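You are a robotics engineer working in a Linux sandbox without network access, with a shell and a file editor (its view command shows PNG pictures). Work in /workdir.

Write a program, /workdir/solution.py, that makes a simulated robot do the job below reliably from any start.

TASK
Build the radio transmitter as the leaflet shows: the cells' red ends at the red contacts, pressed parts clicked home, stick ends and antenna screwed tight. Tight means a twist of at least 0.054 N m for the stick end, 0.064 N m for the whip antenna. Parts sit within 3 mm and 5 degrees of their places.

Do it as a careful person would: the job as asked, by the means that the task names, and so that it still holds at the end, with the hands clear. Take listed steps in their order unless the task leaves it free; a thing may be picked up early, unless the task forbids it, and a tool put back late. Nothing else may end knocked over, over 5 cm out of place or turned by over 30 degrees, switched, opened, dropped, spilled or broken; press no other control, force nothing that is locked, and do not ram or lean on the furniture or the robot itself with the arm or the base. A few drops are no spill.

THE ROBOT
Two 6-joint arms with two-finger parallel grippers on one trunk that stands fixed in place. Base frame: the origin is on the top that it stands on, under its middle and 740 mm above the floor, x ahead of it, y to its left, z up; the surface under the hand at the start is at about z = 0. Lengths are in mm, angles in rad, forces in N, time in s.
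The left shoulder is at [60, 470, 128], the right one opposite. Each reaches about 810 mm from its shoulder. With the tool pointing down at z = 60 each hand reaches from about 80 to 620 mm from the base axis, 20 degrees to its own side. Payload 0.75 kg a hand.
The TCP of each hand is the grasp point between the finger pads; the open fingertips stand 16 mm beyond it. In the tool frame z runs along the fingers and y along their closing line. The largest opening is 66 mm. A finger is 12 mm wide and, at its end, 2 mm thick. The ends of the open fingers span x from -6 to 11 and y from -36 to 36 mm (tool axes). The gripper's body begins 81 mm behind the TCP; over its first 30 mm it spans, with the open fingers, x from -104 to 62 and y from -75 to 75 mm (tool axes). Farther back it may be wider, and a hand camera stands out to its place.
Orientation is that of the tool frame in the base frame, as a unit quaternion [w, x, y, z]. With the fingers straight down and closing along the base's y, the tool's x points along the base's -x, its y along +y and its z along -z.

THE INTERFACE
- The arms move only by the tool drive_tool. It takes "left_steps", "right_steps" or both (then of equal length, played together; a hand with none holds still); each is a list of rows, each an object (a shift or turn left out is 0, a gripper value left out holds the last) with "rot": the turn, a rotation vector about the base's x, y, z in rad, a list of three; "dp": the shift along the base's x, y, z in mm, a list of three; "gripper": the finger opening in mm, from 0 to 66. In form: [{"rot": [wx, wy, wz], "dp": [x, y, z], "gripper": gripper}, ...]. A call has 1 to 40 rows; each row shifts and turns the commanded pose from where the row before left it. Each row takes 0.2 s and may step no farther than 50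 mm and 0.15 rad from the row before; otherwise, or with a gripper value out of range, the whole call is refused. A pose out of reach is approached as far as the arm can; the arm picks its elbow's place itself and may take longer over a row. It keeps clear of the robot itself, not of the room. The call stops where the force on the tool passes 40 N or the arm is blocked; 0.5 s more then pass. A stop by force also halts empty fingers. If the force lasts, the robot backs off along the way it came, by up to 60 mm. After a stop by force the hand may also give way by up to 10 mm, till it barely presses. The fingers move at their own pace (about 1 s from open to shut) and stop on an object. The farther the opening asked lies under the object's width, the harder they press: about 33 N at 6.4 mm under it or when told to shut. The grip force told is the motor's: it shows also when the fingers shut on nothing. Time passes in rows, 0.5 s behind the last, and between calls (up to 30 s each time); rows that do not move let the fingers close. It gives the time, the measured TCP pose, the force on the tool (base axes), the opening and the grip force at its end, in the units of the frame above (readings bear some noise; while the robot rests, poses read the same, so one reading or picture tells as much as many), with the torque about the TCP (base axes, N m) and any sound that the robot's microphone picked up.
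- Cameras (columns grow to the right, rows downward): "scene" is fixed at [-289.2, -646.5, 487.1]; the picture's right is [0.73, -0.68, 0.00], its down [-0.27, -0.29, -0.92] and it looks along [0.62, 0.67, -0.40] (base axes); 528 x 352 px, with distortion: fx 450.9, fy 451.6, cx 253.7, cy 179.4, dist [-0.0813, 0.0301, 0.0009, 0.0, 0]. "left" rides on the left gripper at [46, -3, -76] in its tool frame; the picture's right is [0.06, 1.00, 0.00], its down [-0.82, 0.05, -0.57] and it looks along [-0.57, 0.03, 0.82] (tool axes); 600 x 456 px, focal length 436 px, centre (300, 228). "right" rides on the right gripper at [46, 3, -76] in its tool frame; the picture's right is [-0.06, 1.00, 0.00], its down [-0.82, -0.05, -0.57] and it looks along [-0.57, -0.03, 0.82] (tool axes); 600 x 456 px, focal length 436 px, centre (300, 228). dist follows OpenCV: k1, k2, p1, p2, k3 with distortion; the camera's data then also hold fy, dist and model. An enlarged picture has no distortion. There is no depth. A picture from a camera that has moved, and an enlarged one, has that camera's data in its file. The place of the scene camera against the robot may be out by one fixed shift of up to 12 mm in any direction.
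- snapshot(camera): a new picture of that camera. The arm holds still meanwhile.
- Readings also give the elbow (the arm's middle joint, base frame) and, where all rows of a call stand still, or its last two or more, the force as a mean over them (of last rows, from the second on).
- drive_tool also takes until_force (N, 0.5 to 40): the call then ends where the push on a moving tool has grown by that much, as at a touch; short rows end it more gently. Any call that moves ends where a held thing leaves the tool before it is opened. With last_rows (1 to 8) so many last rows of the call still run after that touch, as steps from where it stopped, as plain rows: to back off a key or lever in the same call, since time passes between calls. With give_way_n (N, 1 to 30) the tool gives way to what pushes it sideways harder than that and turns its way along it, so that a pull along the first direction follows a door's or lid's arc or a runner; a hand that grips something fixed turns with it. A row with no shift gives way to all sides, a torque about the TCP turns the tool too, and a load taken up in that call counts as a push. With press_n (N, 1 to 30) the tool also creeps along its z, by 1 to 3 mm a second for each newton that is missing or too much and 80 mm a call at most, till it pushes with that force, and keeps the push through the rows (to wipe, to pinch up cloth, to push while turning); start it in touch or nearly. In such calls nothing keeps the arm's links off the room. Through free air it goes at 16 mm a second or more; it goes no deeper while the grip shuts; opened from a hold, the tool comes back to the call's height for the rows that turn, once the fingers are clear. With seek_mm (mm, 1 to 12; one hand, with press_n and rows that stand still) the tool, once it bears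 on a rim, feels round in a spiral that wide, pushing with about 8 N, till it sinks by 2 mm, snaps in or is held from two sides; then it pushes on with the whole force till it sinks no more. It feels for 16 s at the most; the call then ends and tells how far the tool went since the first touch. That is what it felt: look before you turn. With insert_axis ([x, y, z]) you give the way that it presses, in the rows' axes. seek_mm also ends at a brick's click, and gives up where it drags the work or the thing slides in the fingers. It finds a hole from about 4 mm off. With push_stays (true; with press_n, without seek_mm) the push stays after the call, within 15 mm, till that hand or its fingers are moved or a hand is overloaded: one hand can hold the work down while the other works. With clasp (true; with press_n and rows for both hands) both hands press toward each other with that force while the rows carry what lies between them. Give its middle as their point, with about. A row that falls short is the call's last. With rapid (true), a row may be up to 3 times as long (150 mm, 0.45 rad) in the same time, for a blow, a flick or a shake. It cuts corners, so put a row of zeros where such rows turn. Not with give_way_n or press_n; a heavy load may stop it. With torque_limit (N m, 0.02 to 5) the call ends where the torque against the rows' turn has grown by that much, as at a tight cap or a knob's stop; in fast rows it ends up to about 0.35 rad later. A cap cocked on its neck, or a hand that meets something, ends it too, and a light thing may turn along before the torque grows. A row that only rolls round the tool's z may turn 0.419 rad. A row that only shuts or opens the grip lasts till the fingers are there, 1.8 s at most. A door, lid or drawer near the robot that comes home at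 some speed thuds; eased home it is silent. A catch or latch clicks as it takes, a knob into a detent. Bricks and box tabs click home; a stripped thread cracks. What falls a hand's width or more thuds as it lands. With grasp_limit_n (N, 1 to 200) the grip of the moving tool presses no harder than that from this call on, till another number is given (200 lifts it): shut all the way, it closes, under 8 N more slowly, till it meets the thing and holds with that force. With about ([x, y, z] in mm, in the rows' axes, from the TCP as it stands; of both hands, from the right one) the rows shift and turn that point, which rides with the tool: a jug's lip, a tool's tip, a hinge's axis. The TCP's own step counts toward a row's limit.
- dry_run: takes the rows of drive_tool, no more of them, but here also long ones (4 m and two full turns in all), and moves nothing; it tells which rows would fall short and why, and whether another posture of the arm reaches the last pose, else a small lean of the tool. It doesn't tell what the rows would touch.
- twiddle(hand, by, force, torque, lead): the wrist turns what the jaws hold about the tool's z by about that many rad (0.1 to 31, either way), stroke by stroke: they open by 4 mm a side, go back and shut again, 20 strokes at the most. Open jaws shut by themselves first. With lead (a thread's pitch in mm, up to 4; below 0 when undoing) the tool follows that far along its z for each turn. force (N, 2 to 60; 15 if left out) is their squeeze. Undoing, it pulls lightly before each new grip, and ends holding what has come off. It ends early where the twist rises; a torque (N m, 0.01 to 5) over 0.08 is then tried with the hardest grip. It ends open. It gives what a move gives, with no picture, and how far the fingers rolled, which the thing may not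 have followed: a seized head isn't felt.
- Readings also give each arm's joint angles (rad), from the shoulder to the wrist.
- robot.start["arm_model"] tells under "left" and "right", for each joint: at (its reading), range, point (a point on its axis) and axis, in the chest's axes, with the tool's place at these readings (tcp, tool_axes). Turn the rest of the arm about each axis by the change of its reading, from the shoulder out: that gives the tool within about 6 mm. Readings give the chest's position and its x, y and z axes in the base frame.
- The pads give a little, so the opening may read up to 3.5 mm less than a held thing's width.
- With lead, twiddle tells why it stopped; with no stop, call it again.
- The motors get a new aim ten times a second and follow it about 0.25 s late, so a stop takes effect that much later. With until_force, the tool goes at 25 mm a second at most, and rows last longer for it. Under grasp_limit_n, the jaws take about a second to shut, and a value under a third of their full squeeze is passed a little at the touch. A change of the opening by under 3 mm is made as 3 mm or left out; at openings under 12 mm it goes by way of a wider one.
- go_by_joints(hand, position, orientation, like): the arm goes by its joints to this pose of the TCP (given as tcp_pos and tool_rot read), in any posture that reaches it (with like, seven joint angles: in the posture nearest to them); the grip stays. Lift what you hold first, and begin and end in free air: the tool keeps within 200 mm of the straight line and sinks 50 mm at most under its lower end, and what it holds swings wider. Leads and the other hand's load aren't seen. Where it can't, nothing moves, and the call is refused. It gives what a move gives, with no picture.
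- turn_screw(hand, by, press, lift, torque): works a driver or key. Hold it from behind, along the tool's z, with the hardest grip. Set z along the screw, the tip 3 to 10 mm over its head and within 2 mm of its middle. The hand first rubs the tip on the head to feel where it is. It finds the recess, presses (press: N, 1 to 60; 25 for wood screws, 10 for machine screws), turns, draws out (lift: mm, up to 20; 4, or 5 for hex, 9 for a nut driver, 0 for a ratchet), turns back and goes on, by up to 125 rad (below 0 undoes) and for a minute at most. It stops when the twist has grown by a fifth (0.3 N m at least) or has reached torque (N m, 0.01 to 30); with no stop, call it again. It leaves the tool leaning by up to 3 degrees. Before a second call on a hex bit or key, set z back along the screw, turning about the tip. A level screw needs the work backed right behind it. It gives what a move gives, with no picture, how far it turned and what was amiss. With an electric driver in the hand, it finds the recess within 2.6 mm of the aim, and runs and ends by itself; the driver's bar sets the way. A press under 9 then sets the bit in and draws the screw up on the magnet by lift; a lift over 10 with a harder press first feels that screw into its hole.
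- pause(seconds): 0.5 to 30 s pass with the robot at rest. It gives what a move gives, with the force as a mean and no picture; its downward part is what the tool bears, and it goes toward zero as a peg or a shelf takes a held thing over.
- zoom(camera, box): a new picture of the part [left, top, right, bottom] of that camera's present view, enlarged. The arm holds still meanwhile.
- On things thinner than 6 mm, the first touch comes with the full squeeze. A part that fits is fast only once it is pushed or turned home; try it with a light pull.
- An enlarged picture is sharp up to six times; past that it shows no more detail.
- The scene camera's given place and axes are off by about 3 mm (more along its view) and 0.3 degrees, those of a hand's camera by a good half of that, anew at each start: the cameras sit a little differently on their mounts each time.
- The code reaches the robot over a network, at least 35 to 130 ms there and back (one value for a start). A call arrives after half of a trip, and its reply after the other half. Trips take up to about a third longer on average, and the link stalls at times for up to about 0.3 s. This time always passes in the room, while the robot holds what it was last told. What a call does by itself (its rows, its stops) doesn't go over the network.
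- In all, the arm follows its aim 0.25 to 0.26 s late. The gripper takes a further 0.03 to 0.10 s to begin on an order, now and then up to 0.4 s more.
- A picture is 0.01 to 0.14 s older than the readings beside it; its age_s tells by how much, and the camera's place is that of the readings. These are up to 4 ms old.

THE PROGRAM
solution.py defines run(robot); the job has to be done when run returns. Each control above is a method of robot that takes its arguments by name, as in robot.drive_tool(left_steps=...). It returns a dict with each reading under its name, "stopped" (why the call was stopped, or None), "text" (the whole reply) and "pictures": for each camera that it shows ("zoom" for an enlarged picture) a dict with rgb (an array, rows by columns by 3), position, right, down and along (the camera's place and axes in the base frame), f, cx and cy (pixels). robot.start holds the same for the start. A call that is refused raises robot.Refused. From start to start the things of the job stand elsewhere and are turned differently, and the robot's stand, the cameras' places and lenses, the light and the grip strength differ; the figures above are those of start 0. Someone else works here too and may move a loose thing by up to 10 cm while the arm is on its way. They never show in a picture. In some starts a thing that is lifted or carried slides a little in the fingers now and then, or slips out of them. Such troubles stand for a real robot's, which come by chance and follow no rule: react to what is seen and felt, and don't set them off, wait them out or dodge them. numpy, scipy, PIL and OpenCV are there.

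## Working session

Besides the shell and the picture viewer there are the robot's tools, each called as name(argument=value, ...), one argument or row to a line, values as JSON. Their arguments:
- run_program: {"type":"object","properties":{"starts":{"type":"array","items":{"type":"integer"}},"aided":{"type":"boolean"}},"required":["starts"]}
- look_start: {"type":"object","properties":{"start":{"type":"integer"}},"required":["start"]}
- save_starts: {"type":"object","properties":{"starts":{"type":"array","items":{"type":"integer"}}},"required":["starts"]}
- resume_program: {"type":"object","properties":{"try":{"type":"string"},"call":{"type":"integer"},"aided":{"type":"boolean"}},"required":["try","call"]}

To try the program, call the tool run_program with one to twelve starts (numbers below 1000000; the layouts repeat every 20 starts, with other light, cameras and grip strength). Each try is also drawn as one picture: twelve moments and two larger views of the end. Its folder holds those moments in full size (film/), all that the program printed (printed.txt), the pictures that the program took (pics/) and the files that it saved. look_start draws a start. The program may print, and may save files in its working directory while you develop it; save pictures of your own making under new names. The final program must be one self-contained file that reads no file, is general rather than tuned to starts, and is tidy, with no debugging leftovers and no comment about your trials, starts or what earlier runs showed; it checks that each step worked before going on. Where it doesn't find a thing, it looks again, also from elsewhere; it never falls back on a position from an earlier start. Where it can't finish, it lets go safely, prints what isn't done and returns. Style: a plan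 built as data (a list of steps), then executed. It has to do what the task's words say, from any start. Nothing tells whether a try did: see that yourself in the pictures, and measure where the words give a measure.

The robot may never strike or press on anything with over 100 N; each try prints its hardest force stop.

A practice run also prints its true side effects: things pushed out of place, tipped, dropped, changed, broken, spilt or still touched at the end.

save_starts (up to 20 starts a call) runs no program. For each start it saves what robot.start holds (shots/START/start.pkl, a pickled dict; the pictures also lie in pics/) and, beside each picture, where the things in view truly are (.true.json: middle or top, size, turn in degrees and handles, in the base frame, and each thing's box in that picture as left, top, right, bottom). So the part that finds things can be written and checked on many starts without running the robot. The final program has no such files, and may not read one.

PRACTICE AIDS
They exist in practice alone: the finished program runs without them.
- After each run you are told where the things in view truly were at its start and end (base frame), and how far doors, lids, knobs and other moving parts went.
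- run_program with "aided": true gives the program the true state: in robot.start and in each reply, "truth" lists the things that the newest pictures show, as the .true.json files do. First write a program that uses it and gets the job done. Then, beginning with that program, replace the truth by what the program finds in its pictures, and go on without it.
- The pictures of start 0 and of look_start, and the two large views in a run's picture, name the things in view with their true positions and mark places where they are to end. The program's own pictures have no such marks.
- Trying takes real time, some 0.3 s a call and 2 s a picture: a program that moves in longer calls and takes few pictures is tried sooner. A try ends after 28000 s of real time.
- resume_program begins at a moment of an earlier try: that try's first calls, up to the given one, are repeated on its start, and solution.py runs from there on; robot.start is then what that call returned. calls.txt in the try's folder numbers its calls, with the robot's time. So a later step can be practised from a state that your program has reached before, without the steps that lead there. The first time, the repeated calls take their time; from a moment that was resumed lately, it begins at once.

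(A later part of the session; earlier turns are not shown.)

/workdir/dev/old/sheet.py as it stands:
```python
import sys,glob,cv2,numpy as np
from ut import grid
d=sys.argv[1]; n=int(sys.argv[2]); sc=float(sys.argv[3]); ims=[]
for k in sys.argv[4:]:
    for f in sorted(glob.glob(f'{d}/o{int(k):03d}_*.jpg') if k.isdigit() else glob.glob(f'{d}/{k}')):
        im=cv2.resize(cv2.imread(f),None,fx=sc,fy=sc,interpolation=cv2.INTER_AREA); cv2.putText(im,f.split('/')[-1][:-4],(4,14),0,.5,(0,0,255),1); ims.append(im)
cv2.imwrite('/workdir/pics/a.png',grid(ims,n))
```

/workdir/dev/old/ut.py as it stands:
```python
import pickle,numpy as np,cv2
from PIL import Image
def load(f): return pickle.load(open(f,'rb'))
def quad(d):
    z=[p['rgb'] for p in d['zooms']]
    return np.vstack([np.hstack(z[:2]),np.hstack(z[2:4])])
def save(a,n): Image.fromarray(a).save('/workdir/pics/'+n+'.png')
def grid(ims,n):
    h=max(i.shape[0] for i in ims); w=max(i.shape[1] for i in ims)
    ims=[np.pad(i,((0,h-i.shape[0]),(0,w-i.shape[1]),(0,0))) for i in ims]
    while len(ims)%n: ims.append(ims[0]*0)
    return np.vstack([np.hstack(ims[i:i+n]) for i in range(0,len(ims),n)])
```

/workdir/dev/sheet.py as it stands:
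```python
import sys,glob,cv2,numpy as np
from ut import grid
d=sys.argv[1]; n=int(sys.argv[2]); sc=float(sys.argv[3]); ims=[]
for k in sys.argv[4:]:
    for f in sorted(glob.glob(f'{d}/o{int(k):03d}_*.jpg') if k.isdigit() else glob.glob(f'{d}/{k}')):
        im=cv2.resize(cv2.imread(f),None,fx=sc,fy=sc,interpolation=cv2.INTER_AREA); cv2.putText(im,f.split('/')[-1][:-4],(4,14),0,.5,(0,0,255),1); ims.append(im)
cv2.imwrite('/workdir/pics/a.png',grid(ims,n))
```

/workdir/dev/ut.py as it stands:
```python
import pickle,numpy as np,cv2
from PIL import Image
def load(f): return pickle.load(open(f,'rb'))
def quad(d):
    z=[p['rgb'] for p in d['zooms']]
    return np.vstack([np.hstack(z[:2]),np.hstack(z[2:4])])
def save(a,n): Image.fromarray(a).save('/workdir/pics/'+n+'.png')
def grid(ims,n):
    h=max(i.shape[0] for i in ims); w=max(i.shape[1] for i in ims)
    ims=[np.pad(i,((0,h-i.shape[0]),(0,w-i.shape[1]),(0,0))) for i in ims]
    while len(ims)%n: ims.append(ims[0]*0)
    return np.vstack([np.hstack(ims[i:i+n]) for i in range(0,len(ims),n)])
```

```bash
cd /workdir; awk '/===== first cell/,/===== blue/' runs/040_start60/log.txt | sed -n '76,330p' | grep -v "      pic" | cut -c1-170
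```

```text
   press 30.28 0.16 [297.65 -63.37] [-2.9 -4.7 32.4] 14.2
   press 32.57 0.16 [297.65 -63.37] [ 0.   0.1 36.7] 14.2
TROUBLE first cell the cell doesn't click home
case? right 0.51 0.73 301 [259.37 -18.57   0.35] 89.57
case? right 0.49 0.76 320 [259.38 -18.96   0.18] 89.55
candidates 12.0 [(0.73, 9, array([296., -64.])), (0.55, 9, array([288., -83.])), (0.52, 9, array([306.,  29.]))]
inspect cell 9 [295.95 -63.95  15.  ] [0.67 0.24 0.67 0.74 0.19 0.73] 0.74 77 [297.09 -61.55  20.42] [ 4.99 -5.   89.73]
   painted [0.94 0.92]
choose 0.4 17.7 [ 3. -0. 20.] [1. 0. 0.] [1. 0. 0.] pick alone 0.35
hover [6.65 7.  ] 0.74 123 [ 0.31  1.65 -0.91  2.46 -0.01 -0.13] [297.4  -59.9   19.51] [ 6.9  -6.94 89.51]
   down 15 [ 0.11 -0.22 -0.61 -0.38  0.07 -0.03] [0.1 0.8 3.3] 0.4
   down 5 [ 0.4   0.07  0.63 -0.16 -0.1  -0.08] [-0.6  0.9  3.4] 0.5
   down 0 [ 0.14 -0.45 -0.53 -0.24 -0.01 -0.11] [0.3 0.5 2.6] 0.0
gripped 16.8 17.7 [-1.  -2.   4.1]
in hand 0.64 120 [ 0.49 -0.06  1.17  0.23  0.41 -0.15] [-1.91 -0.06 20.73] 16.8
sight [0.84] 268 [-1.17 -2.21 -0.54 -0.   -0.01 -0.89]
   down 36 [ 1.32  2.79  3.43  0.37 -0.39  0.28] [-0.1 -0.7  1.2] 0.0
   down 28 [-0.19  0.39 -0.14  0.16 -0.15 -0.11] [0.4 0.  2.8] 0.2
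   down 22 [-0.54 -0.25 -0.53  0.15 -0.14 -0.1 ] [0.  0.4 3. ] 0.2
in hand 0.72 137 [-0.17 -0.01  0.63 -0.01 -0.5   0.09] [-2.08 -0.07 21.36] 16.8
sight [0.85] 324 [-0.07  0.18 -0.12  0.04  0.04 -0.11]
   aim [  0.49   0.71 -20.93   0.29   0.18   0.03]
   down 19.5 [-0.73 -0.7  -1.16 -0.62 -0.04 -0.08] [-1.1 -2.   2.3] 0.0
   down 18.6 [-0.67 -0.67 -1.39 -0.71  0.01 -0.08] [-2.1 -4.   1.1] 0.0
   down 17.8 [-0.77 -0.87 -1.69 -0.83  0.08 -0.08] [-3.5 -6.4 -0.4] 0.0
   down 17.2 [ 0.23  0.85 -0.97 -0.74  0.02 -0.09] [-5.1 -7.5 -0.9] 0.0
   down 16.7 [ 0.43  1.15 -0.58 -0.72  0.01 -0.09] [-1.7 -2.7  0. ] 0.0
   down 15.5 [ 0.33  1.04  0.21 -0.69  0.   -0.09] [1.3 3.3 1.6] 0.0
   down 13.5 [ 0.43  0.78  1.05 -0.65 -0.03 -0.1 ] [1.2 3.3 0.7] 0.0
   press 0.55 13.66 [295.54 -61.09] [0.1 2.4 2.3] 16.8
   press 0.37 11.55 [295.39 -61.84] [0.2 1.1 1. ] 16.8
   press 1.32 11.11 [295.63 -61.55] [0.1 1.2 2.3] 16.8
   press 1.56 9.17 [295.11 -62.28] [1.9 2.6 1.9] 16.8
   press 2.87 9.01 [295.1  -62.22] [-1.  -1.2  3.5] 16.8
   press 4.28 8.18 [295.04 -62.24] [-0.5  1.1  4.5] 16.8
   press 5.76 7.68 [295.09 -62.06] [0.1 0.9 6.2] 16.8
   press 7.04 6.84 [295.03 -62.19] [-3.  -2.4  8.2] 16.8
   press 8.71 6.57 [295.04 -62.16] [ 0.8  1.6 11. ] 16.8
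   press 7.78 3.16 [294.86 -62.46] [0.  1.7 7.4] 16.8
   SAID right heard: snap
   press 7.71 1.58 [295.06 -62.  ] [ 0.6  1.5 13.1] 16.8
pressed 1.58 ['snap']
sight [0.84] 351 [-0.12 -0.57  0.2   0.02  0.04 -0.21]
set 0.89 178 [ 0.21  0.22  0.58 -0.37 -1.11 -0.2 ]
===== second cell real 370 cpu 15 sim 240.8 MB 295
STATE 4 call 215
candidates 0.0 [(0.71, 9, array([ 132., -246.]))]
inspect cell 9 [ 132.27 -245.73    3.  ] [0.99 0.13 0.99 0.93 0.05 0.94] 0.99 140 [ 131.3  -240.79   -1.41] [ -0.13   0.03 155.08]
   painted [1.   0.92]
choose 0.36 17.7 [-0.87 -0.   18.76] [0.97 0.   0.25] [1. 0. 0.] pick alone 0.3
hover [7. 7.] 0.98 144 [ 0.14 -0.26  0.26 -0.12 -0.25  0.07] [ 131.44 -241.06   -1.15] [ -0.5    0.11 155.15]
   down 15 [ 1.13 -0.01  0.27 -0.25 -0.18 -0.31] [-0.4  0.9  1.9] 0.0
   down 5 [ 0.49 -0.14  0.12 -0.27 -0.27 -0.46] [1.  0.4 3.4] 0.4
   down 0 [ 0.41 -0.74 -0.21 -0.29 -0.36 -0.45] [0.1 0.7 3.1] 0.1
gripped 16.8 17.7 [1.7 0.6 6.5]
in hand 0.88 112 [ 0.72 -0.04 -0.27 -0.3  -0.23 -0.4 ] [-2.22 -0.01 18.1 ] 16.8
sight [0.8] 291 [ 0.1  -0.05 -0.17  0.01 -0.02 -0.03]
   down 36 [-0.33  0.18 -0.03 -0.13 -0.24 -0.01] [ 0.6 -0.1  2.8] 0.0
   down 28 [ 0.25  0.14  0.31 -0.3  -0.1  -0.05] [0.  1.  2.5] 0.0
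   down 22 [ 0.59  0.35 -0.12 -0.25 -0.2  -0.06] [-0.2  0.6  2.8] 0.0
in hand 0.81 104 [ 0.82 -0.   -1.22 -0.61  1.59  0.56] [-1.4  -0.02 16.89] 16.8
sight [0.8] 231 [ 0.02 -0.12 -0.09 -0.03 -0.14  0.02]
   aim [  0.03   1.   -21.6   -1.32   0.51   0.78]
   down 19.5 [ 0.43 -0.09  0.41  1.23 -0.55 -0.84] [-0.2 -0.3  2.2] 0.0
   down 18.6 [ 0.32  0.02 -0.13  1.16 -0.51 -0.84] [-1.1 -2.   1.7] 0.0
   down 15.5 [ 0.76  0.47  0.95  1.24 -0.58 -0.89] [-0.6  0.8  2.9] 0.1
   down 13.5 [ 0.46 -0.37 -0.33  1.28 -0.64 -0.98] [ 0.3 -0.3  2.1] 0.0
   press 0.46 12.37 [297.93  16.38] [0.5 1.  3.5] 16.8
   press 0.32 10.2 [297.63  16.51] [0.3 3.3 3.2] 16.8
   press 0.09 8.34 [297.25  16.57] [-0.3 -0.4  2. ] 16.8
   press 0.71 7.79 [297.28  16.61] [0.4 0.8 3.2] 16.8
   press 1.31 6.56 [297.57  16.55] [-0.1 -0.4  4.5] 16.8
   press 2.6 6.59 [297.54  16.51] [-3.  -5.5  4.6] 16.8
   press 3.95 6.15 [297.52  16.39] [-2.6 -4.5  6. ] 16.8
   press 5.14 5.63 [297.24  16.61] [0.6 1.8 9. ] 16.8
   press 6.24 5.02 [297.49  16.62] [-1.8 -3.1  7.9] 16.8
   press 6.36 2.97 [297.42  16.56] [2.2 4.4 8.8] 16.8
   SAID right heard: snap
   press 5.56 0.17 [297.44  16.56] [0.9 1.2 9.6] 16.8
pressed 0.17 ['snap']
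sight [0.8] 275 [ 0.06 -0.17  0.07 -0.01  0.01 -0.1 ]
set 0.8 142 [ 0.17  0.2   0.42 -0.4  -1.69 -0.91]
===== radio module real 442 cpu 21 sim 293.2 MB 295
STATE 5 call 267
case? left 0.52 0.8 330 [258.07 -21.87   0.5 ] 88.19
candidates 0.0 [(0.65, 0.0, array([226., 198.])), (0.46, 0.0, array([232., 185.]))]
inspect radio module 0.0 [226.39 197.88   3.  ] [0.77 0.02 0.77 0.68 0.01 0.7 ] 0.77 97 [226.55 197.36   4.14] [ -0.01   0.05 120.83]
   painted [1.]
choose 0.36 26.1 [ 0.  -3.  23.5] [-0.  1.  0.] [1. 0. 0.] pick alone 0.36
hover [7.   5.11] 1.0 177 [ 0.59 -0.34  0.24  0.03  0.01 -0.06] [227.14 197.02   4.39] [  0.02   0.02 120.76]
   down 15 [-0.42  0.46  0.39  0.14  0.36 -0.23] [0.2 0.1 3.4] 0.0
   down 5 [ 0.17 -0.51  0.04  0.11  0.46 -0.3 ] [ 0.1 -0.5  2.7] 0.0
   down 0 [-0.34 -0.33  0.36  0.09  0.47 -0.39] [-0.7 -0.3  3. ] 0.0
gripped 24.8 26.1 [-0.9  0.9  1.9]
in hand 0.9 201 [ 0.11 -0.01 -1.89  0.17  1.77  0.23] [ 2.49 -0.16 21.97] 24.8
sight [0.72] 474 [ 0.04 -0.35 -0.68 -0.   -0.06 -0.06]
   down 25 [ 1.42 -0.39  1.79 -0.15  0.64 -0.09] [-0.5 -1.3  2.4] 0.0
   down 17 [ 0.16  0.18 -1.47 -0.09  0.56 -0.17] [ 1.3 -1.   2.5] 0.0
   down 11 [ 0.13  0.17  0.07 -0.04  0.59 -0.19] [ 0.4 -0.1  2.9] 0.1
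in hand 0.98 214 [-0.03 -0.07 -0.45  0.31 -1.21  0.11] [ 2.45 -0.23 21.52] 24.8
sight [0.93] 457 [-0.13  0.39 -0.07 -0.01 -0.04  0.04]
   aim [  0.87   0.3  -10.94   0.4    0.55   0.43]
   down 8.5 [-0.74 -0.25  0.57 -0.38 -0.58 -0.38] [-0.6  0.1  2.7] 0.0
   down 7.6 [-0.43  0.07 -1.81 -0.48 -0.73 -0.43] [ 1.9 -2.3  1.8] 0.0
   down 4.5 [-0.38  0.05  0.24 -0.55 -0.75 -0.43] [ 0.6 -3.1  2. ] 0.0
   down 2.5 [-0.06 -0.55  1.27 -0.65 -0.79 -0.42] [1.  0.1 2.9] 0.1
   press 0.0 1.93 [244.15 -21.24] [ 1.1 -1.1  2.8] 24.8
   press 0.38 0.97 [244.22 -21.28] [-1.7  2.1  3.6] 24.8
   press 1.44 0.61 [244.4 -21.7] [ 1.3 -5.3 10.5] 24.8
   press 3.14 0.7 [244.49 -21.7 ] [0.  1.2 7.9] 24.8
   press 4.86 0.62 [244.4  -21.66] [-0.2 -0.8  8.6] 24.8
   press 6.56 0.53 [244.4  -21.65] [ 0.7 -2.4 12.1] 24.8
   press 8.03 0.14 [244.46 -21.68] [ 0.6 -3.7 15. ] 24.8
   press 9.67 0.11 [244.48 -21.72] [-0.4  0.6 13.7] 24.8
   SAID left heard: snap
   press 11.14 -0.31 [244.47 -21.4 ] [ 2.5 -4.8 18.2] 24.8
pressed -0.31 ['snap']
sight [0.9] 526 [ 0.14  0.95  0.58 -0.01 -0.05 -0.33]
set 0.86 154 [ 0.08 -0.31 -0.99  0.18  0.03 -0.58]
===== red gimbal real 541 cpu 25 sim 338.6 MB 308
STATE 6 call 308
case? right 0.53 0.77 317 [258.11 -21.19   0.04] 87.9
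candidates 0.0 [(0.6, 0.0, array([ 401., -192.]))]
inspect red gimbal 0.0 [ 400.6 -191.6    3. ] [0.89 0.25 0.9  0.83 0.21 0.83] 0.9 217 [ 400.84 -192.67    4.32] [-0.02  0.15  0.42]
   painted [1.   0.83]
choose 0.31 45.8 [-6.87 -0.   25.76] [0.97 0.   0.25] [1. 0. 0.] pick alone 0.25
hover [7. 7.] 0.81 326 [ 0.09  0.33  0.07 -0.05 -0.14 -0.01] [ 400.93 -192.34    4.39] [-0.06  0.01  0.41]
   down 15 [-0.17 -0.78  0.28  0.25  0.04  0.1 ] [0.4 0.9 2.8] 0.0
   down 5 [ 1.11  0.05 -0.09  0.25  0.   -0.  ] [0.8 1.1 3.6] 0.8
   down 0 [ 0.66 -0.48  0.19  0.31 -0.01 -0.14] [0.9 0.6 3.9] 1.1
gripped 44.9 45.8 [-1.2 -0.6  5. ]
in hand 0.7 379 [ 0.95 -0.24 -1.56  0.28  0.81  0.18] [ 0.53 -0.11 25.12] 44.9
sight [0.68] 122 [-0.32  0.42 -0.54  0.05  0.06  0.02]
   down 28 [ 0.51 -2.53 -1.78 -0.36  0.33 -0.26] [-2.  -3.9  1.1] 0.0
   down 20 [-0.59 -0.66 -1.93 -0.83  0.34 -0.32] [-2.1 -5.4  0.5] 0.0
   down 14 [ 0.34  0.66  0.94 -0.7   0.22 -0.39] [-2.3 -4.2  1. ] 0.0
in hand 0.62 325 [-0.53  0.06 -0.05 -0.16 -1.1   0.15] [-0.   -0.05 25.07] 44.9
sight [0.62 0.63 0.71] 133 [ 3.18 -0.18  0.24 -0.03 -0.13  0.01]
   aim [  2.9   -0.26 -14.5    1.63  -0.31   0.56]
   down 11.5 [-1.69  1.02 -0.03 -1.87  0.19 -0.33] [-1.6 -4.2  1.6] 0.0
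   down 10.6 [ 0.59  0.85  0.48 -1.76  0.12 -0.4 ] [-1.9 -3.1  1.1] 0.0
   down 9.8 [ 0.94  1.72  1.42 -1.52 -0.04 -0.31] [0.8 0.2 2.6] 0.0
   down 9.2 [ 0.23 -0.06 -0.45 -1.68  0.01 -0.35] [0.5 1.9 0.6] 0.0
   down 7.5 [ 0.06 -0.11  0.53 -1.48 -0.04 -0.35] [0.3 0.3 1.6] 0.0
   down 5.5 [ 0.49  0.41  2.31 -1.31 -0.17 -0.33] [-0.5  0.   4.9] 2.1
   press 1.33 7.59 [240.04 -75.16] [-0.4 -0.8  6.9] 44.9
   press 3.5 7.5 [240.21 -75.17] [-0.5 -0.6  7.1] 44.9
   press 5.79 7.42 [240.27 -75.24] [ 1.6  3.7 10.8] 44.9
   press 8.16 7.42 [240.27 -75.24] [ 0.2  1.1 11.7] 44.9
pressed 7.42 []
in hand 0.72 381 [ 0.47  0.02  0.03 -0.07  1.09 -0.03] [ 0.47 -0.03 25.1 ] 44.9
sight [0.64 0.52 0.56] 131 [-0.57  0.03 -1.72  0.13  0.07 -0.11]
   down 28 [ 0.9   0.22  9.09  0.93 -0.31  0.13] [-0.9 -3.5  1.7] 0.0
   down 20 [ 1.99  1.07  2.43  0.98 -0.58 -0.06] [-0.4  0.7  3.6] 0.8
   down 14 [-0.1  -0.41 -0.6   0.9  -0.66 -0.14] [ 0.4 -0.1  2.9] 0.0
in hand 0.61 322 [-0.41  0.   -0.01  0.02 -0.82 -0.05] [ 0.05 -0.03 25.08] 44.9
sight [0.72] 135 [ 0.61 -0.19  1.21 -0.16 -0.04  0.17]
   aim [  1.47   1.1  -11.24  -0.31   0.52   0.2 ]
   down 11.5 [-1.57 -0.68 -2.08 -0.03 -0.45 -0.2 ] [-1.7 -5.1  0.2] 0.0
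   down 10.6 [-1.91 -0.42 -1.89 -0.13 -0.38 -0.16] [-2.9 -6.1  0.3] 0.0
   down 9.8 [-1.   -0.07 -1.88 -0.27 -0.35 -0.06] [-4.2 -6.2 -0.7] 0.0
   down 9.2 [ 0.59  0.61 -0.73 -0.14 -0.43 -0.02] [-3.  -5.8 -0.7] 0.0
   down 8.7 [ 0.83  0.67 -0.2  -0.12 -0.45 -0.04] [-1.2 -2.7 -0.4] 0.0
   down 7.5 [ 0.83  0.67  1.   -0.12 -0.45 -0.04] [0.3 0.9 1.5] 0.0
   down 5.5 [ 0.99  0.99  2.25  0.13 -0.62 -0.08] [0.9 0.8 3.4] 0.5
   press 1.36 7.68 [240.44 -75.14] [0.2 0.4 8.3] 44.9
   press 3.48 7.46 [240.53 -75.01] [-1.  -0.6  7.7] 44.9
   press 5.65 7.34 [240.45 -75.12] [ 1.7  3.5 12.5] 44.9
   press 7.98 7.35 [240.42 -75.29] [ 0.2  0.3 12.5] 44.9
   press 10.34 7.34 [240.3  -75.53] [-0.8 -0.8 12.3] 44.9
pressed 7.34 []
TROUBLE red gimbal the red gimbal doesn't enter its seat
case? left 0.56 0.71 295 [258.14 -20.58   0.51] 87.87
in hand 0.65 347 [ 0.14 -0.05 -0.12  0.07  0.35 -0.04] [ 0.2  -0.08 24.96] 44.9
sight [0.58 0.53 0.5 ] 119 [-0.4  -0.57 -1.15  0.09  0.08  0.03]
   down 28 [ 0.64  1.09  0.52  0.06 -0.05 -0.09] [-0.5  0.6  2.6] 0.0
   down 20 [ 0.42  0.12  0.48  0.01 -0.16 -0.19] [ 0.2 -0.2  2.7] 0.0
   down 14 [-0.04 -0.63 -0.5  -0.03 -0.13 -0.2 ] [0.2 0.3 2.6] 0.0
in hand 0.62 324 [-0.5   0.02 -0.02 -0.09 -1.01  0.1 ] [-0.31 -0.06 24.94] 44.9
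sight [0.64 0.64 0.68] 153 [ 3.22  0.13  0.29 -0.01 -0.11  0.09]
   aim [  3.43   1.65 -12.65   0.96  -0.04   0.46]
   down 11.5 [-3.47 -1.48 -3.06 -1.55  0.21 -0.13] [-3.7 -6.3  0. ] 0.0
   down 10.6 [-1.03  0.37 -2.61 -1.44  0.16 -0.  ] [-4.  -6.7  0.6] 0.0
   down 9.8 [ 0.94  0.16 -1.69 -1.38  0.13 -0.16] [-3.  -5.6 -0.9] 0.0
   down 9.2 [ 0.94  0.25 -0.99 -1.36  0.12 -0.16] [-3.5 -6.3 -0.7] 0.0
   down 8.7 [ 1.02  0.32 -0.47 -1.35  0.11 -0.16] [-1.1 -2.6  0.4] 0.0
   down 7.5 [ 1.02  0.31  0.65 -1.36  0.12 -0.16] [-0.6 -2.3  0.9] 0.0
   down 5.5 [ 1.54  1.05  2.35 -1.11 -0.05 -0.21] [ 1.2 -0.5  2.8] 0.2
   press 1.35 7.77 [240.66 -75.46] [ 0.5 -2.6  6.2] 44.9
   press 3.62 7.7 [240.76 -75.29] [-0.7 -3.1  5.9] 44.9
   press 5.97 7.69 [240.76 -75.36] [-2.6 -2.9 10.3] 44.9
   press 8.17 7.51 [240.8  -75.44] [-0.2 -1.8 10.8] 44.9
pressed 7.51 []
in hand 0.68 361 [ 0.47 -0.23 -0.03  0.51  1.13 -0.03] [ 0.17 -0.29 24.9 ] 44.9
sight [0.53 0.48 0.51] 123 [-0.42 -0.07 -1.63  0.13  0.12 -0.24]
   down 28 [ 1.61  0.97  9.09  1.   -0.64  0.1 ] [1.1 1.4 0.9] 0.0
   down 20 [ 0.64 -0.56  2.63  0.88 -0.68 -0.19] [0.9 0.5 3.1] 0.5
   down 14 [ 0.8   0.14 -0.53  0.82 -0.66 -0.32] [0.6 0.5 2.2] 0.0
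in hand 0.61 323 [-0.35  0.27  0.01 -0.59 -0.68 -0.02] [-0.18 -0.02 24.92] 44.9
sight [0.66] 127 [ 0.39  0.26  1.23 -0.16 -0.03  0.24]
   aim [  0.42   1.19 -10.81  -0.36   1.11   0.63]
   down 11.5 [-1.05 -0.87 -2.22  0.01 -1.05 -0.6 ] [-1.7 -4.   2. ] 0.0
   down 10.6 [-1.19 -0.99 -2.14 -0.07 -1.01 -0.6 ] [-2.5 -4.4  0.3] 0.0
   down 9.8 [-0.6   0.63 -2.06 -0.08 -1.02 -0.46] [-3.  -5.3 -0.2] 0.0
   down 9.2 [-0.61  0.79 -1.42 -0.05 -1.05 -0.28] [-2.5 -5.   0.2] 0.0
   down 8.7 [ 0.36  0.37 -1.   -0.05 -1.1  -0.25] [-0.8 -2.6 -0.2] 0.0
   down 7.5 [ 0.49  0.48  0.22 -0.06 -1.09 -0.25] [-1.7 -2.1 -0.6] 0.0
   down 5.5 [ 0.65  0.87  2.25  0.12 -1.13 -0.24] [0.5 0.3 1.4] 0.0
   press 1.26 7.59 [240.26 -74.41] [0.8 0.3 3.3] 44.9
   press 3.32 7.38 [240.23 -74.59] [0.2 1.6 7.2] 44.9
   press 5.63 7.41 [240.27 -74.6 ] [1.1 2.7 9. ] 44.9
   press 7.97 7.39 [240.18 -74.64] [ 0.   0.2 12.4] 44.9
   press 10.23 7.3 [240.17 -74.93] [ 0.3  1.9 12.4] 44.9
```

```bash
cd /workdir; awk '/===== red/,/===== blue/' runs/040_start60/log.txt | grep -A1 -E "^(sight|in hand)" | grep -v "^--" | paste - - | cut -c1-130 | head -14;  cd dev; python3 sheet.py ../runs/040_start60 3 0.8 $(awk '/===== red/,/===== blue/' ../runs/040_start60/log.txt | grep -A1 -E "^(sight|in hand)" | grep pic | awk '{print $2}' | sed -n '2,4p;6p;8p;12p' | tr '\n' ' ')
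```

```text
in hand 0.7 379 [ 0.95 -0.24 -1.56  0.28  0.81  0.18] [ 0.53 -0.11 25.12] 44.9	      pic 36
sight [0.68] 122 [-0.32  0.42 -0.54  0.05  0.06  0.02]	      pic 37
in hand 0.62 325 [-0.53  0.06 -0.05 -0.16 -1.1   0.15] [-0.   -0.05 25.07] 44.9	      pic 38
sight [0.62 0.63 0.71] 133 [ 3.18 -0.18  0.24 -0.03 -0.13  0.01]	      pic 39
in hand 0.72 381 [ 0.47  0.02  0.03 -0.07  1.09 -0.03] [ 0.47 -0.03 25.1 ] 44.9	      pic 40
sight [0.64 0.52 0.56] 131 [-0.57  0.03 -1.72  0.13  0.07 -0.11]	      pic 41
in hand 0.61 322 [-0.41  0.   -0.01  0.02 -0.82 -0.05] [ 0.05 -0.03 25.08] 44.9	      pic 42
sight [0.72] 135 [ 0.61 -0.19  1.21 -0.16 -0.04  0.17]	      pic 43
in hand 0.65 347 [ 0.14 -0.05 -0.12  0.07  0.35 -0.04] [ 0.2  -0.08 24.96] 44.9	      pic 44
sight [0.58 0.53 0.5 ] 119 [-0.4  -0.57 -1.15  0.09  0.08  0.03]	      pic 45
in hand 0.62 324 [-0.5   0.02 -0.02 -0.09 -1.01  0.1 ] [-0.31 -0.06 24.94] 44.9	      pic 46
sight [0.64 0.64 0.68] 153 [ 3.22  0.13  0.29 -0.01 -0.11  0.09]	      pic 47
in hand 0.68 361 [ 0.47 -0.23 -0.03  0.51  1.13 -0.03] [ 0.17 -0.29 24.9 ] 44.9	      pic 48
sight [0.53 0.48 0.51] 123 [-0.42 -0.07 -1.63  0.13  0.12 -0.24]	      pic 49
```

View /workdir/pics/a.png

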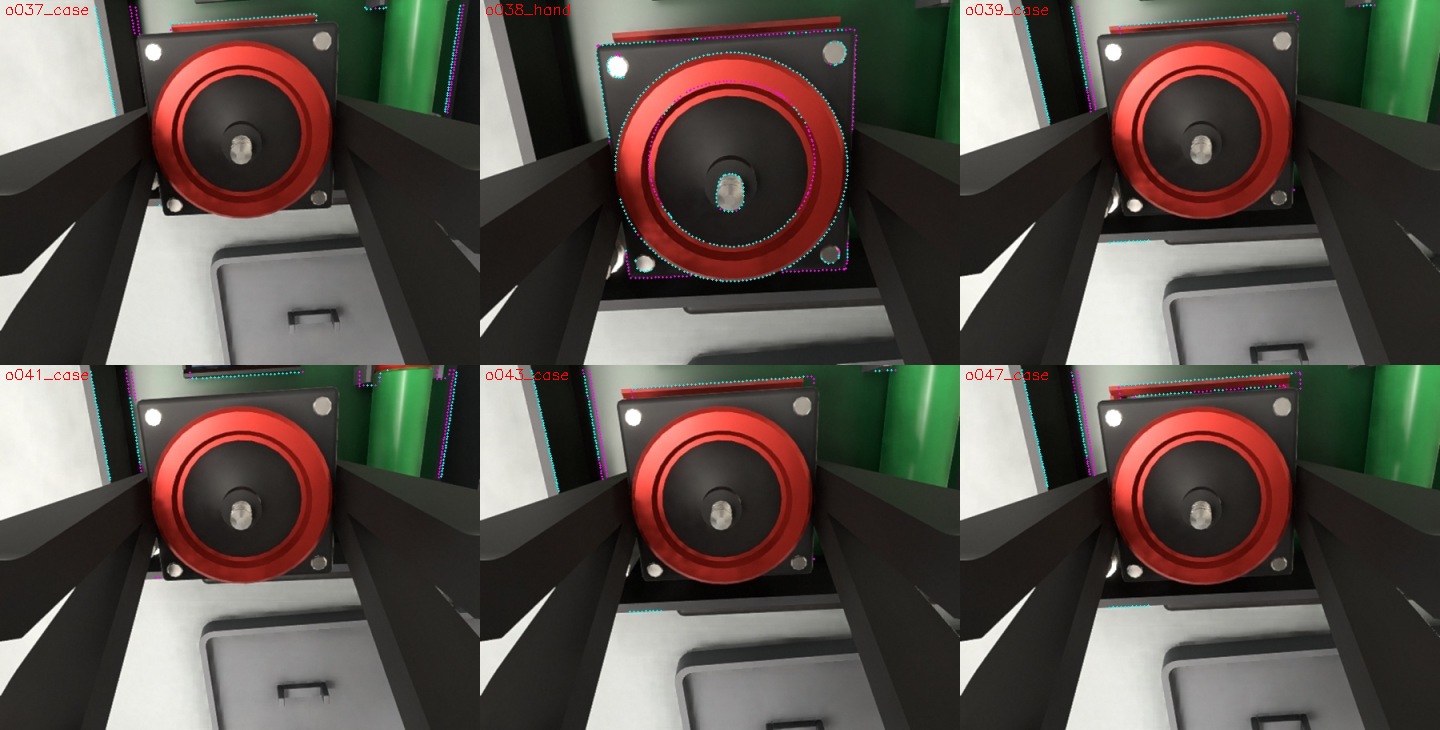

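```bash
cd /workdir; ls dev; wc -l dev/*.py solution.py; cat dev/b.sh; cat dev/arm.py
```

```text
L.sh
S.sh
T.sh
arm.py
b.sh
ba0.py
base.py
bench.py
cams0.pkl
case_par.pkl
case_par2.pkl
dbg.py
devtools.py
dq_006_start0_left.pkl
dq_006_start0_right.pkl
dq_006_start1_left.pkl
dq_006_start1_right.pkl
dq_006_start8_left.pkl
dq_006_start8_right.pkl
dry2.pkl
dry2.py
e1.py
e10.py
e11.py
e2.py
e3.py
e4.py
e5.py
e6.py
e7.py
e8.py
e9.py
ed.py
find.py
fit.py
geom.py
job.py
k1.pkl
k1.py
k2.py
k3.py
k4.py
k5.py
k6.py
k7.py
kin.py
kin0.py
m_case.py
m_case2.py
m_finger.py
m_finger2.py
m_parts.py
mk.sh
old
old2
parts.py
plot.py
resume.py
shapes.py
sheet.py
t2.py
t3.py
t4.py
t5.py
t_case.py
t_cr.py
t_mod.py
t_parts.py
t_stick.py
t_stick2.py
t_stick3.py
t_stick4.py
t_stick5.py
ut.py
work.py
   286 dev/arm.py
    54 dev/ba0.py
    39 dev/base.py
   124 dev/bench.py
    55 dev/dbg.py
    36 dev/devtools.py
    17 dev/dry2.py
    33 dev/e1.py
    15 dev/e10.py
    15 dev/e11.py
    80 dev/e2.py
    15 dev/e3.py
    17 dev/e4.py
    33 dev/e5.py
    15 dev/e6.py
    28 dev/e7.py
    15 dev/e8.py
    35 dev/e9.py
     4 dev/ed.py
   180 dev/find.py
   178 dev/fit.py
   174 dev/geom.py
   294 dev/job.py
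    21 dev/k1.py
    35 dev/k2.py
    29 dev/k3.py
    34 dev/k4.py
    11 dev/k5.py
    22 dev/k6.py
     8 dev/k7.py
    52 dev/kin.py
    19 dev/kin0.py
    37 dev/m_case.py
    11 dev/m_case2.py
    19 dev/m_finger.py
    14 dev/m_finger2.py
    56 dev/m_parts.py
   125 dev/parts.py
     7 dev/plot.py
     1 dev/resume.py
    68 dev/shapes.py
     7 dev/sheet.py
     6 dev/t2.py
    24 dev/t3.py
     5 dev/t4.py
    11 dev/t5.py
    19 dev/t_case.py
    10 dev/t_cr.py
    26 dev/t_mod.py
    13 dev/t_parts.py
    19 dev/t_stick.py
    17 dev/t_stick2.py
    18 dev/t_stick3.py
    16 dev/t_stick4.py
    18 dev/t_stick5.py
    12 dev/ut.py
   423 dev/work.py
  1930 solution.py
  4885 total
#!/bin/bash
# b.sh [state.pkl]
cd /workdir/dev; echo "RESUME = '$1'  # dev" > resume.py; ./mk.sh geom.py kin.py fit.py shapes.py arm.py find.py parts.py bench.py devtools.py work.py resume.py job.py; cd ..; python3 -c "import solution"
from kin import *
from fit import *
from shapes import *

# ---------------------------------------------------------------- moving and looking

SAG = np.array([0, -15, -8, 0, 0, 0]) * 1e-3  # a resting joint's command minus its angle
PLAY = np.array([2, 9, 5, 2, 2.5, 2.5]) * 1e-3  # how far friction lets the command run ahead of that
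STIFFNESS = np.array([70, 265, 235, 30, 50, 10]) * 1e3  # N mm a radian
HAND_CORNERS = np.array([(x, y, z) for x in (-104, 62) for y in (-75, 75) for z in (-81, -130)]
                        + [(x, y, 16) for x in (-3, 9) for y in (-36, 36)], float)
HAND_BALLS = np.array([(0, y, z, radius) for y in (-30, 30) for z, radius in ((-35, 13), (-87, 26), (-165, 64))])


class Trouble(Exception):
    """A step did not go as it should."""


def turn_of(quaternion):
    return Rotation.from_quat(np.roll(quaternion, -1)).as_matrix()


def camera_of(data):
    axes = np.array([data["right"], data["down"], data["along"]]).T
    return pose(data["position"], Rotation.from_matrix(axes).as_matrix())


def overreach(tool):
    """How far the hand stands out beyond the far edge of the work, where the leaflet leans."""
    corners = apply(tool, HAND_CORNERS)
    return max(0.0, float((corners[:, 0] - 0.45 * corners[:, 2]).max()) - 395)


class Arm:
    """One arm with its camera. Poses are true ones: the readings put right by the calibration."""

    def __init__(self, robot, side):
        self.robot, self.side, self.sign = robot, side, 1 if side == "left" else -1
        self.bias, self.way = np.zeros(6), np.zeros(6)  # what the joints' readings lack, and the way each last moved
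        self.glide = []  # the upward force that friction feigns while the tool sinks freely
        self.held, self.heard, self.sightings, self.floor = None, [], [], 85.0
        self.lost = {}  # where parts were last known to be before they got loose, by their names
        self.views, self.gone = [], None  # the last survey of its side of the table, and points on what has left since
        self.stale = True
        self.take(robot.start)
        self.read_mount = inv(forward(side, self.read)) @ camera_of(robot.start["pictures"][side])
        self.mount, self.lens = self.read_mount, Picture(robot.start["pictures"][side])

    def take(self, reply):
        side, sign = self.side, -self.sign
        q = np.array(reply[side + "_joint angles"])[[0, 1, 3, 4, 5, 6]] * (sign, 1, 1, sign, 1, sign)
        miss = np.r_[reply[side + "_tcp_pos"] - forward(side, q)[:3, 3], np.zeros(6)]
        self.read = q + np.linalg.lstsq(np.vstack([jacobian(side, q)[:3], 200 * np.eye(6)]), miss, rcond=None)[0]
        self.width, self.force = reply[side + "_width"], np.array(reply[side + "_contact_force"])
        self.reply = reply
        self.heard += [line[7:] for line in reply["text"].splitlines() if line.startswith("heard: ")]
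        [note("   SAID", side, l[:150]) for l in reply["text"].splitlines() if not l.startswith(("left_", "right_", "chest", "time", "stops so", "left joints", "right joints", "pict"))] if reply is not self.robot.start else 0  # dev
        return reply

    @property
    def tool(self):
        return forward(self.side, self.read + self.bias)

    @property
    def eye(self):
        return self.tool @ self.mount

    def margin(self, tool):
        """How far a pose is from the joints' limits, in rad, and from the arm's own foot, 200 mm counting as one."""
        q, balls = backward(self.side, tool) - self.bias, apply(tool, HAND_BALLS[:, :3])
        apart = np.hypot(np.linalg.norm(balls[:, :2] - SHOULDER[self.side][:2], axis=1), np.maximum(balls[:, 2] - 43, 0))
        return float(min((q - LIMITS[0]).min(), (LIMITS[1] - q).min(), ((apart - HAND_BALLS[:, 3]).min() - 136) / 200))

    def drive(self, rows, **options):
        reply = self.take(self.robot.drive_tool(**{self.side + "_steps": rows}, **options))
        if self.held and self.width < self.held.width * 0.6 - 1:
            name, self.held = self.held.kind.name, None
            self.lost[name] = self.tool[:3, 3]
            raise Trouble("the %s slipped out of the fingers" % name)
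        return reply

    def move(self, goal, pace=45.0, opening=None):
        """One straight move, with each joint's sag and friction allowed for."""
        want = backward(self.side, goal) - self.bias

        def along(start, end, shares):
            """Poses on the straight line, drawn toward the joints' own path as far as the reach asks for it."""
            a, b = forward(self.side, start)[:3, 3], forward(self.side, end)[:3, 3]
            for bow in (0, 0.5, 1):
                path = [forward(self.side, start + t * (end - start)) for t in shares]
                path = [pose(bow * p[:3, 3] + (1 - bow) * (a + t * (b - a)), p[:3, :3]) for t, p in zip(shares, path)]
                waists, _, elbows = np.array([backward(self.side, p)[:3] for p in path]).T
                if elbows.min() > min(start[2], end[2], LIMITS[0, 2] + 0.1) - 0.02 \
                        and np.abs(waists).max() < max(abs(start[0]), abs(end[0]), LIMITS[1, 0]) + 0.005:
                    break
            return path

        arrival = want - backward(self.side, along(self.read, want, [0.8])[0])
        way = np.where(np.abs(want - self.read) > 6e-4, np.sign(arrival), self.way)
        start, end = self.read + SAG + PLAY * self.way, want + SAG + PLAY * way
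        steps = np.array([offset(a, b) for a, b in pairwise(along(start, end, np.linspace(0, 1, 9)))])
        spin = 0.135 if self.held and self.held.kind.radius > 60 else 0.33
        count = int(max(8 * np.linalg.norm(steps[:, :3], axis=1).max() / pace, np.abs(end - start)[:5].max() / 0.17,
                        8 * np.linalg.norm(steps[:, 3:], axis=1).max() / spin)) + 1
        rows = [{"dp": list(step[:3]), "rot": list(step[3:])}
                for step in (offset(a, b) for a, b in pairwise(along(start, end, np.linspace(0, 1, count + 1))))]
        if opening is not None:
            rows[0]["gripper"] = float(opening)
        self.way, rapid = way, any(norm(row["rot"]) > 0.148 for row in rows)
        rows += [{}] * (1 + rapid)
        for first in range(0, len(rows), 40):
            reply = self.drive(rows[first:first + 40], rapid=rapid)
            if reply["stopped"]:
                break
        return reply

    def shift(self, step, turn=(0, 0, 0), pace=20.0, opening=None, **options):
        """A plain shift of the command, for short ways; the fingers first go to the opening, if one is given."""
        before, height, count = self.read, self.tool[2, 3], int(max(norm(step) / pace, norm(turn) / 0.1)) + 1
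        rows = [{"dp": list(np.divide(step, count)), "rot": list(np.divide(turn, count))}] * count
        self.drive(([] if opening is None else [{"gripper": float(min(opening, 66))}]) + rows, **options)
        self.way = np.where(np.abs(self.read - before) > 2e-3, np.sign(self.read - before), self.way)
        if height - self.tool[2, 3] > max(-0.85 * step[2], 4):
            self.glide = self.glide[-6:] + [self.force[2]]

    def load(self):
        """How hard the tool bears on something under it, after a way down."""
        return max(0.0, self.force[2] - np.median(self.glide or [5.0]))

    def lowest(self, tool):
        """How far the hand, with what it holds, reaches below the TCP."""
        points = [HAND_CORNERS] + ([apply(self.held.in_hand, self.held.corners)] if self.held else [])
        return float(-(np.vstack(points) @ tool[2, :3]).min())

    def travel(self, goal, floor=None, opening=None):
        """Goes to the goal: up, across with the hand above the floor height, and down."""
        here, floor = self.tool, floor or self.floor
        if norm(offset(here, goal)[:2]) > 12 or norm(offset(here, goal)[3:]) > 0.15:
            ends = [pose(Z * max(0.0, floor + self.lowest(t) - t[2, 3])) @ t for t in (here, goal)]
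            if ends[0][2, 3] > here[2, 3] + 5:
                self.move(ends[0], pace=25)
            if ends[1][2, 3] > goal[2, 3] + 5:
                self.move(ends[1], opening=opening)
        reply = self.move(goal, pace=30 if self.held else 45, opening=opening)
        note("travel short", self.side, reply["stopped"], offset(self.tool, goal)) if reply["stopped"] or "reach" in reply["text"] else None  # dev
        if reply["stopped"] or norm(offset(self.tool, goal)[:3]) > 25:
            raise Trouble("the %s hand was held up on its way" % self.side)

    def descend(self, goal, heights, opening=None):
        """Comes down onto the goal by way of these heights, put right at each. False if something is in the way."""
        for k, height in enumerate(heights):
            miss = offset(self.tool, raised(goal, height))
            miss[2] *= not 0 < miss[2] < 3
            turning = k == 0 and miss[2] < -5 and norm(miss[3:]) > 0.008
            self.shift(miss[:3], miss[3:] * turning, opening=None if k else opening)
            note("   down", height, offset(pose(Z * height) @ goal, self.tool) * DEG, self.force, self.load())  # dev
            short = self.tool[2, 3] - goal[2, 3] - height
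            if self.reply["stopped"] or (short > 1.8 and self.load() > 6.5):
                return False
        return short < 9

    def comfort(self, tool):
        """How well a pose suits the arm: joints off their limits, the hand away from the leaflet, a short way."""
        margin = self.margin(tool)
        roll = abs(backward(self.side, tool)[5] - self.read[5])
        return min(margin, 0.2) - (margin < 0) - 0.005 * overreach(tool) - 0.008 * roll

    def gaze(self, point, distance, azimuths=np.arange(12) * math.pi / 6, leans=(0.6, 0.45), spare=(0,)):
        """The most comfortable pose in which the camera looks at the point; lean 0.6 looks straight down.

        spare lists by how much the distance may grow where the arm has no room otherwise.
        """
        options = []
        for azimuth, lean, more in product(azimuths, leans, spare):
            turn = grip_turn(azimuth, lean)
            tool = pose(point - turn @ (self.mount[:3, 2] * (distance + more) + self.mount[:3, 3]), turn)
            options.append((self.comfort(tool) - 0.001 * more - 0.2 * abs(lean - leans[0]) - (overreach(tool) > 5), tool))
        score, tool = max(options, key=lambda o: o[0])
        return tool if score > -0.5 else None

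    def give(self):
        """How the soft joints let the tool shift and turn for each newton that pushes it up."""
        slope = jacobian(self.side, self.read)
        return slope @ (slope[2] / STIFFNESS)

    def press(self, level, entered, most):
        """Pushes straight down till something clicks or the load is `most`; lightly while the TCP is more than
        `entered` above its level at the end of the way.

        Under the load the tool would drift and lean, so the command is led against that. The push is taken off
        again. Gives how far above `level` the TCP was under the load.
        """
        give, up = self.give(), np.eye(6)[2]
        softness, drift = give[2], give / give[2] - up
        lag, led, blocked = softness * max(self.load() - 2, 0), 0.0, 0.0
        while not self.clicked() and self.force[2] < 36 and self.tool[2, 3] > level - 4 \
                and lag < softness * (most if self.tool[2, 3] < level + entered else min(most, 8)):
            height, down = self.tool[2, 3], 1.5 + blocked
            step = -down * up - drift * (lag + blocked * down - led)
            led = lag + blocked * down
            if self.drive([{"dp": list(step[:3]), "rot": list(step[3:])}, {}])["stopped"]:
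                return self.tool[2, 3] - level
            blocked = np.clip(1 - (height - self.tool[2, 3]) / down, 0, 1)
            lag = max(0.0, lag + down - (height - self.tool[2, 3]))
            note("   press", lag / softness, self.tool[2, 3] - level, self.tool[:2, 3], self.force, self.width)  # dev
        height, step = self.tool[2, 3], lag * up + led * drift
        self.shift(step[:3], step[3:], pace=5)
        return height - level

    def clicked(self):
        return any("snap" in sound or "click" in sound for sound in self.heard)

    def lean(self, force):
        """Bears down with so many newtons more. Gives the turn that the command now has against the tool."""
        step = -self.give() * force
        self.shift(step[:3], step[3:], pace=3)
        return rot(step[3:])

    def twist(self, angle, lead, limit):
        """Turns the held part clockwise about its own axis; slowly, if a torque limit is given. True if that stops it."""
        axis = lead @ forward(self.side, self.read + SAG + PLAY * self.way)[:3, 2]
        about = forward(self.side, self.read)[:3, 0] * self.held.in_hand[0, 3]
        count, options = (int(angle / 0.14) + 1, {"torque_limit": limit}) if limit else (int(angle / 0.28) + 1, {"rapid": True})
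        stopped = self.drive([{"rot": list(axis * angle / count)}] * count + [{}] * 2, about=list(about), **options)["stopped"]
        if stopped and "torque" not in stopped:
            raise Trouble("the %s hand was held up while turning" % self.side)
        return bool(stopped)

    def grip(self, opening, squeeze=200):
        self.drive([{"gripper": float(opening)}, {}], grasp_limit_n=squeeze)

    def let_go(self, opening, lift=35.0):
        self.held = None
        self.shift(lift * Z, pace=10, opening=opening)

    def picture(self, points=None):
        """A picture from the hand's camera, enlarged round the points if they are given."""
        if points is None:
            data = self.robot.snapshot(camera=self.side)["pictures"][self.side]
        else:
            size = self.lens.size
            pixels = np.clip(self.lens.project(apply(inv(self.eye), points)), 0, size)
            half = size / 2 * np.clip((np.ptp(pixels, axis=0) / size).max(), 0.25, 1.0)
            middle = np.clip((pixels.min(0) + pixels.max(0)) / 2, half, size - half)
            box = [int(round(v)) for v in (*(middle - half), *(middle + half))]
            data = self.robot.zoom(camera=self.side, box=box)["pictures"]["zoom"]
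        self.read = backward(self.side, camera_of(data) @ inv(self.read_mount))
        self.last = data  # dev
        return Picture(data)

    def blinds(self):
        """The fingers, and what they hold, in the camera's frame."""
        tool = inv(self.mount)
        out = [([finger], tool @ flat(0, sign * (self.width / 2 - 1.5), 1.5)) for finger, sign in zip(FINGERS, (1, -1))]
        return out + ([(self.held.solids, tool @ self.held.in_hand)] if self.held else [])

    def calibrate(self):
        """Finds the joints' bias and the camera's mount from the sightings of the case, which lies flat on the table.

        Sightings are kept in one list for each place where the case stood. Gives the last of those places.
        """
        waist = np.eye(6)[0] * self.bias[0]  # one arm alone can't tell its waist's bias
        doubt = np.r_[np.radians([1, 1, 1.2, 3, 3, 3]), [1.5] * 3, [0.005] * 3, 1.0, [1e3, 1e3, 10] * len(self.sightings)]
        values, columns = np.zeros(len(doubt)), range(13, len(doubt), 3)
        for k, ((read, found), *_) in zip(columns, self.sightings):
            case = forward(self.side, read + self.bias) @ self.mount @ found.at
            values[k:k + 3] = *case[:2, 3], heading(case[:3, 0])
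        for stage in range(6):
            weights, pull = np.diag(doubt ** -2.0), -values * doubt ** -2.0 * (np.arange(len(doubt)) < 13)
            for k, read, found in ((k, *sighting) for k, series in zip(columns, self.sightings) for sighting in series):
                tool, axes, points = chain(self.side, read + waist + values[:6])
                eye = tool @ nudge(self.read_mount, values[6:12])
                case, own = eye @ found.at, tool[:3, :3].T
                slope = np.zeros((6, len(doubt)))
                slope[:, :6] = np.c_[np.cross(axes, case[:3, 3] - points), axes].T
                slope[:3, 6:9] = own.T
                slope[:, 9:12] = np.c_[np.cross(own, case[:3, 3] - eye[:3, 3]), own].T
                slope[[2, 0, 1, 5], [12, k, k + 1, k + 2]] = -1
                miss = offset(case, flat(*values[k:k + 2], values[12], values[k + 2]))
                trust = loosen(in_axes(found.weights, eye), 0.3, 0.12)
                trust /= 1 + max(0.0, miss @ trust @ miss / 20 - 1) * (stage > 2)
                weights += slope.T @ trust @ slope
                pull += slope.T @ trust @ miss
            values += np.linalg.solve(weights, pull)
        self.bias, self.mount = waist + values[:6], nudge(self.read_mount, values[6:12])
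        return flat(*values[-3:-1], values[12], values[-1])
```

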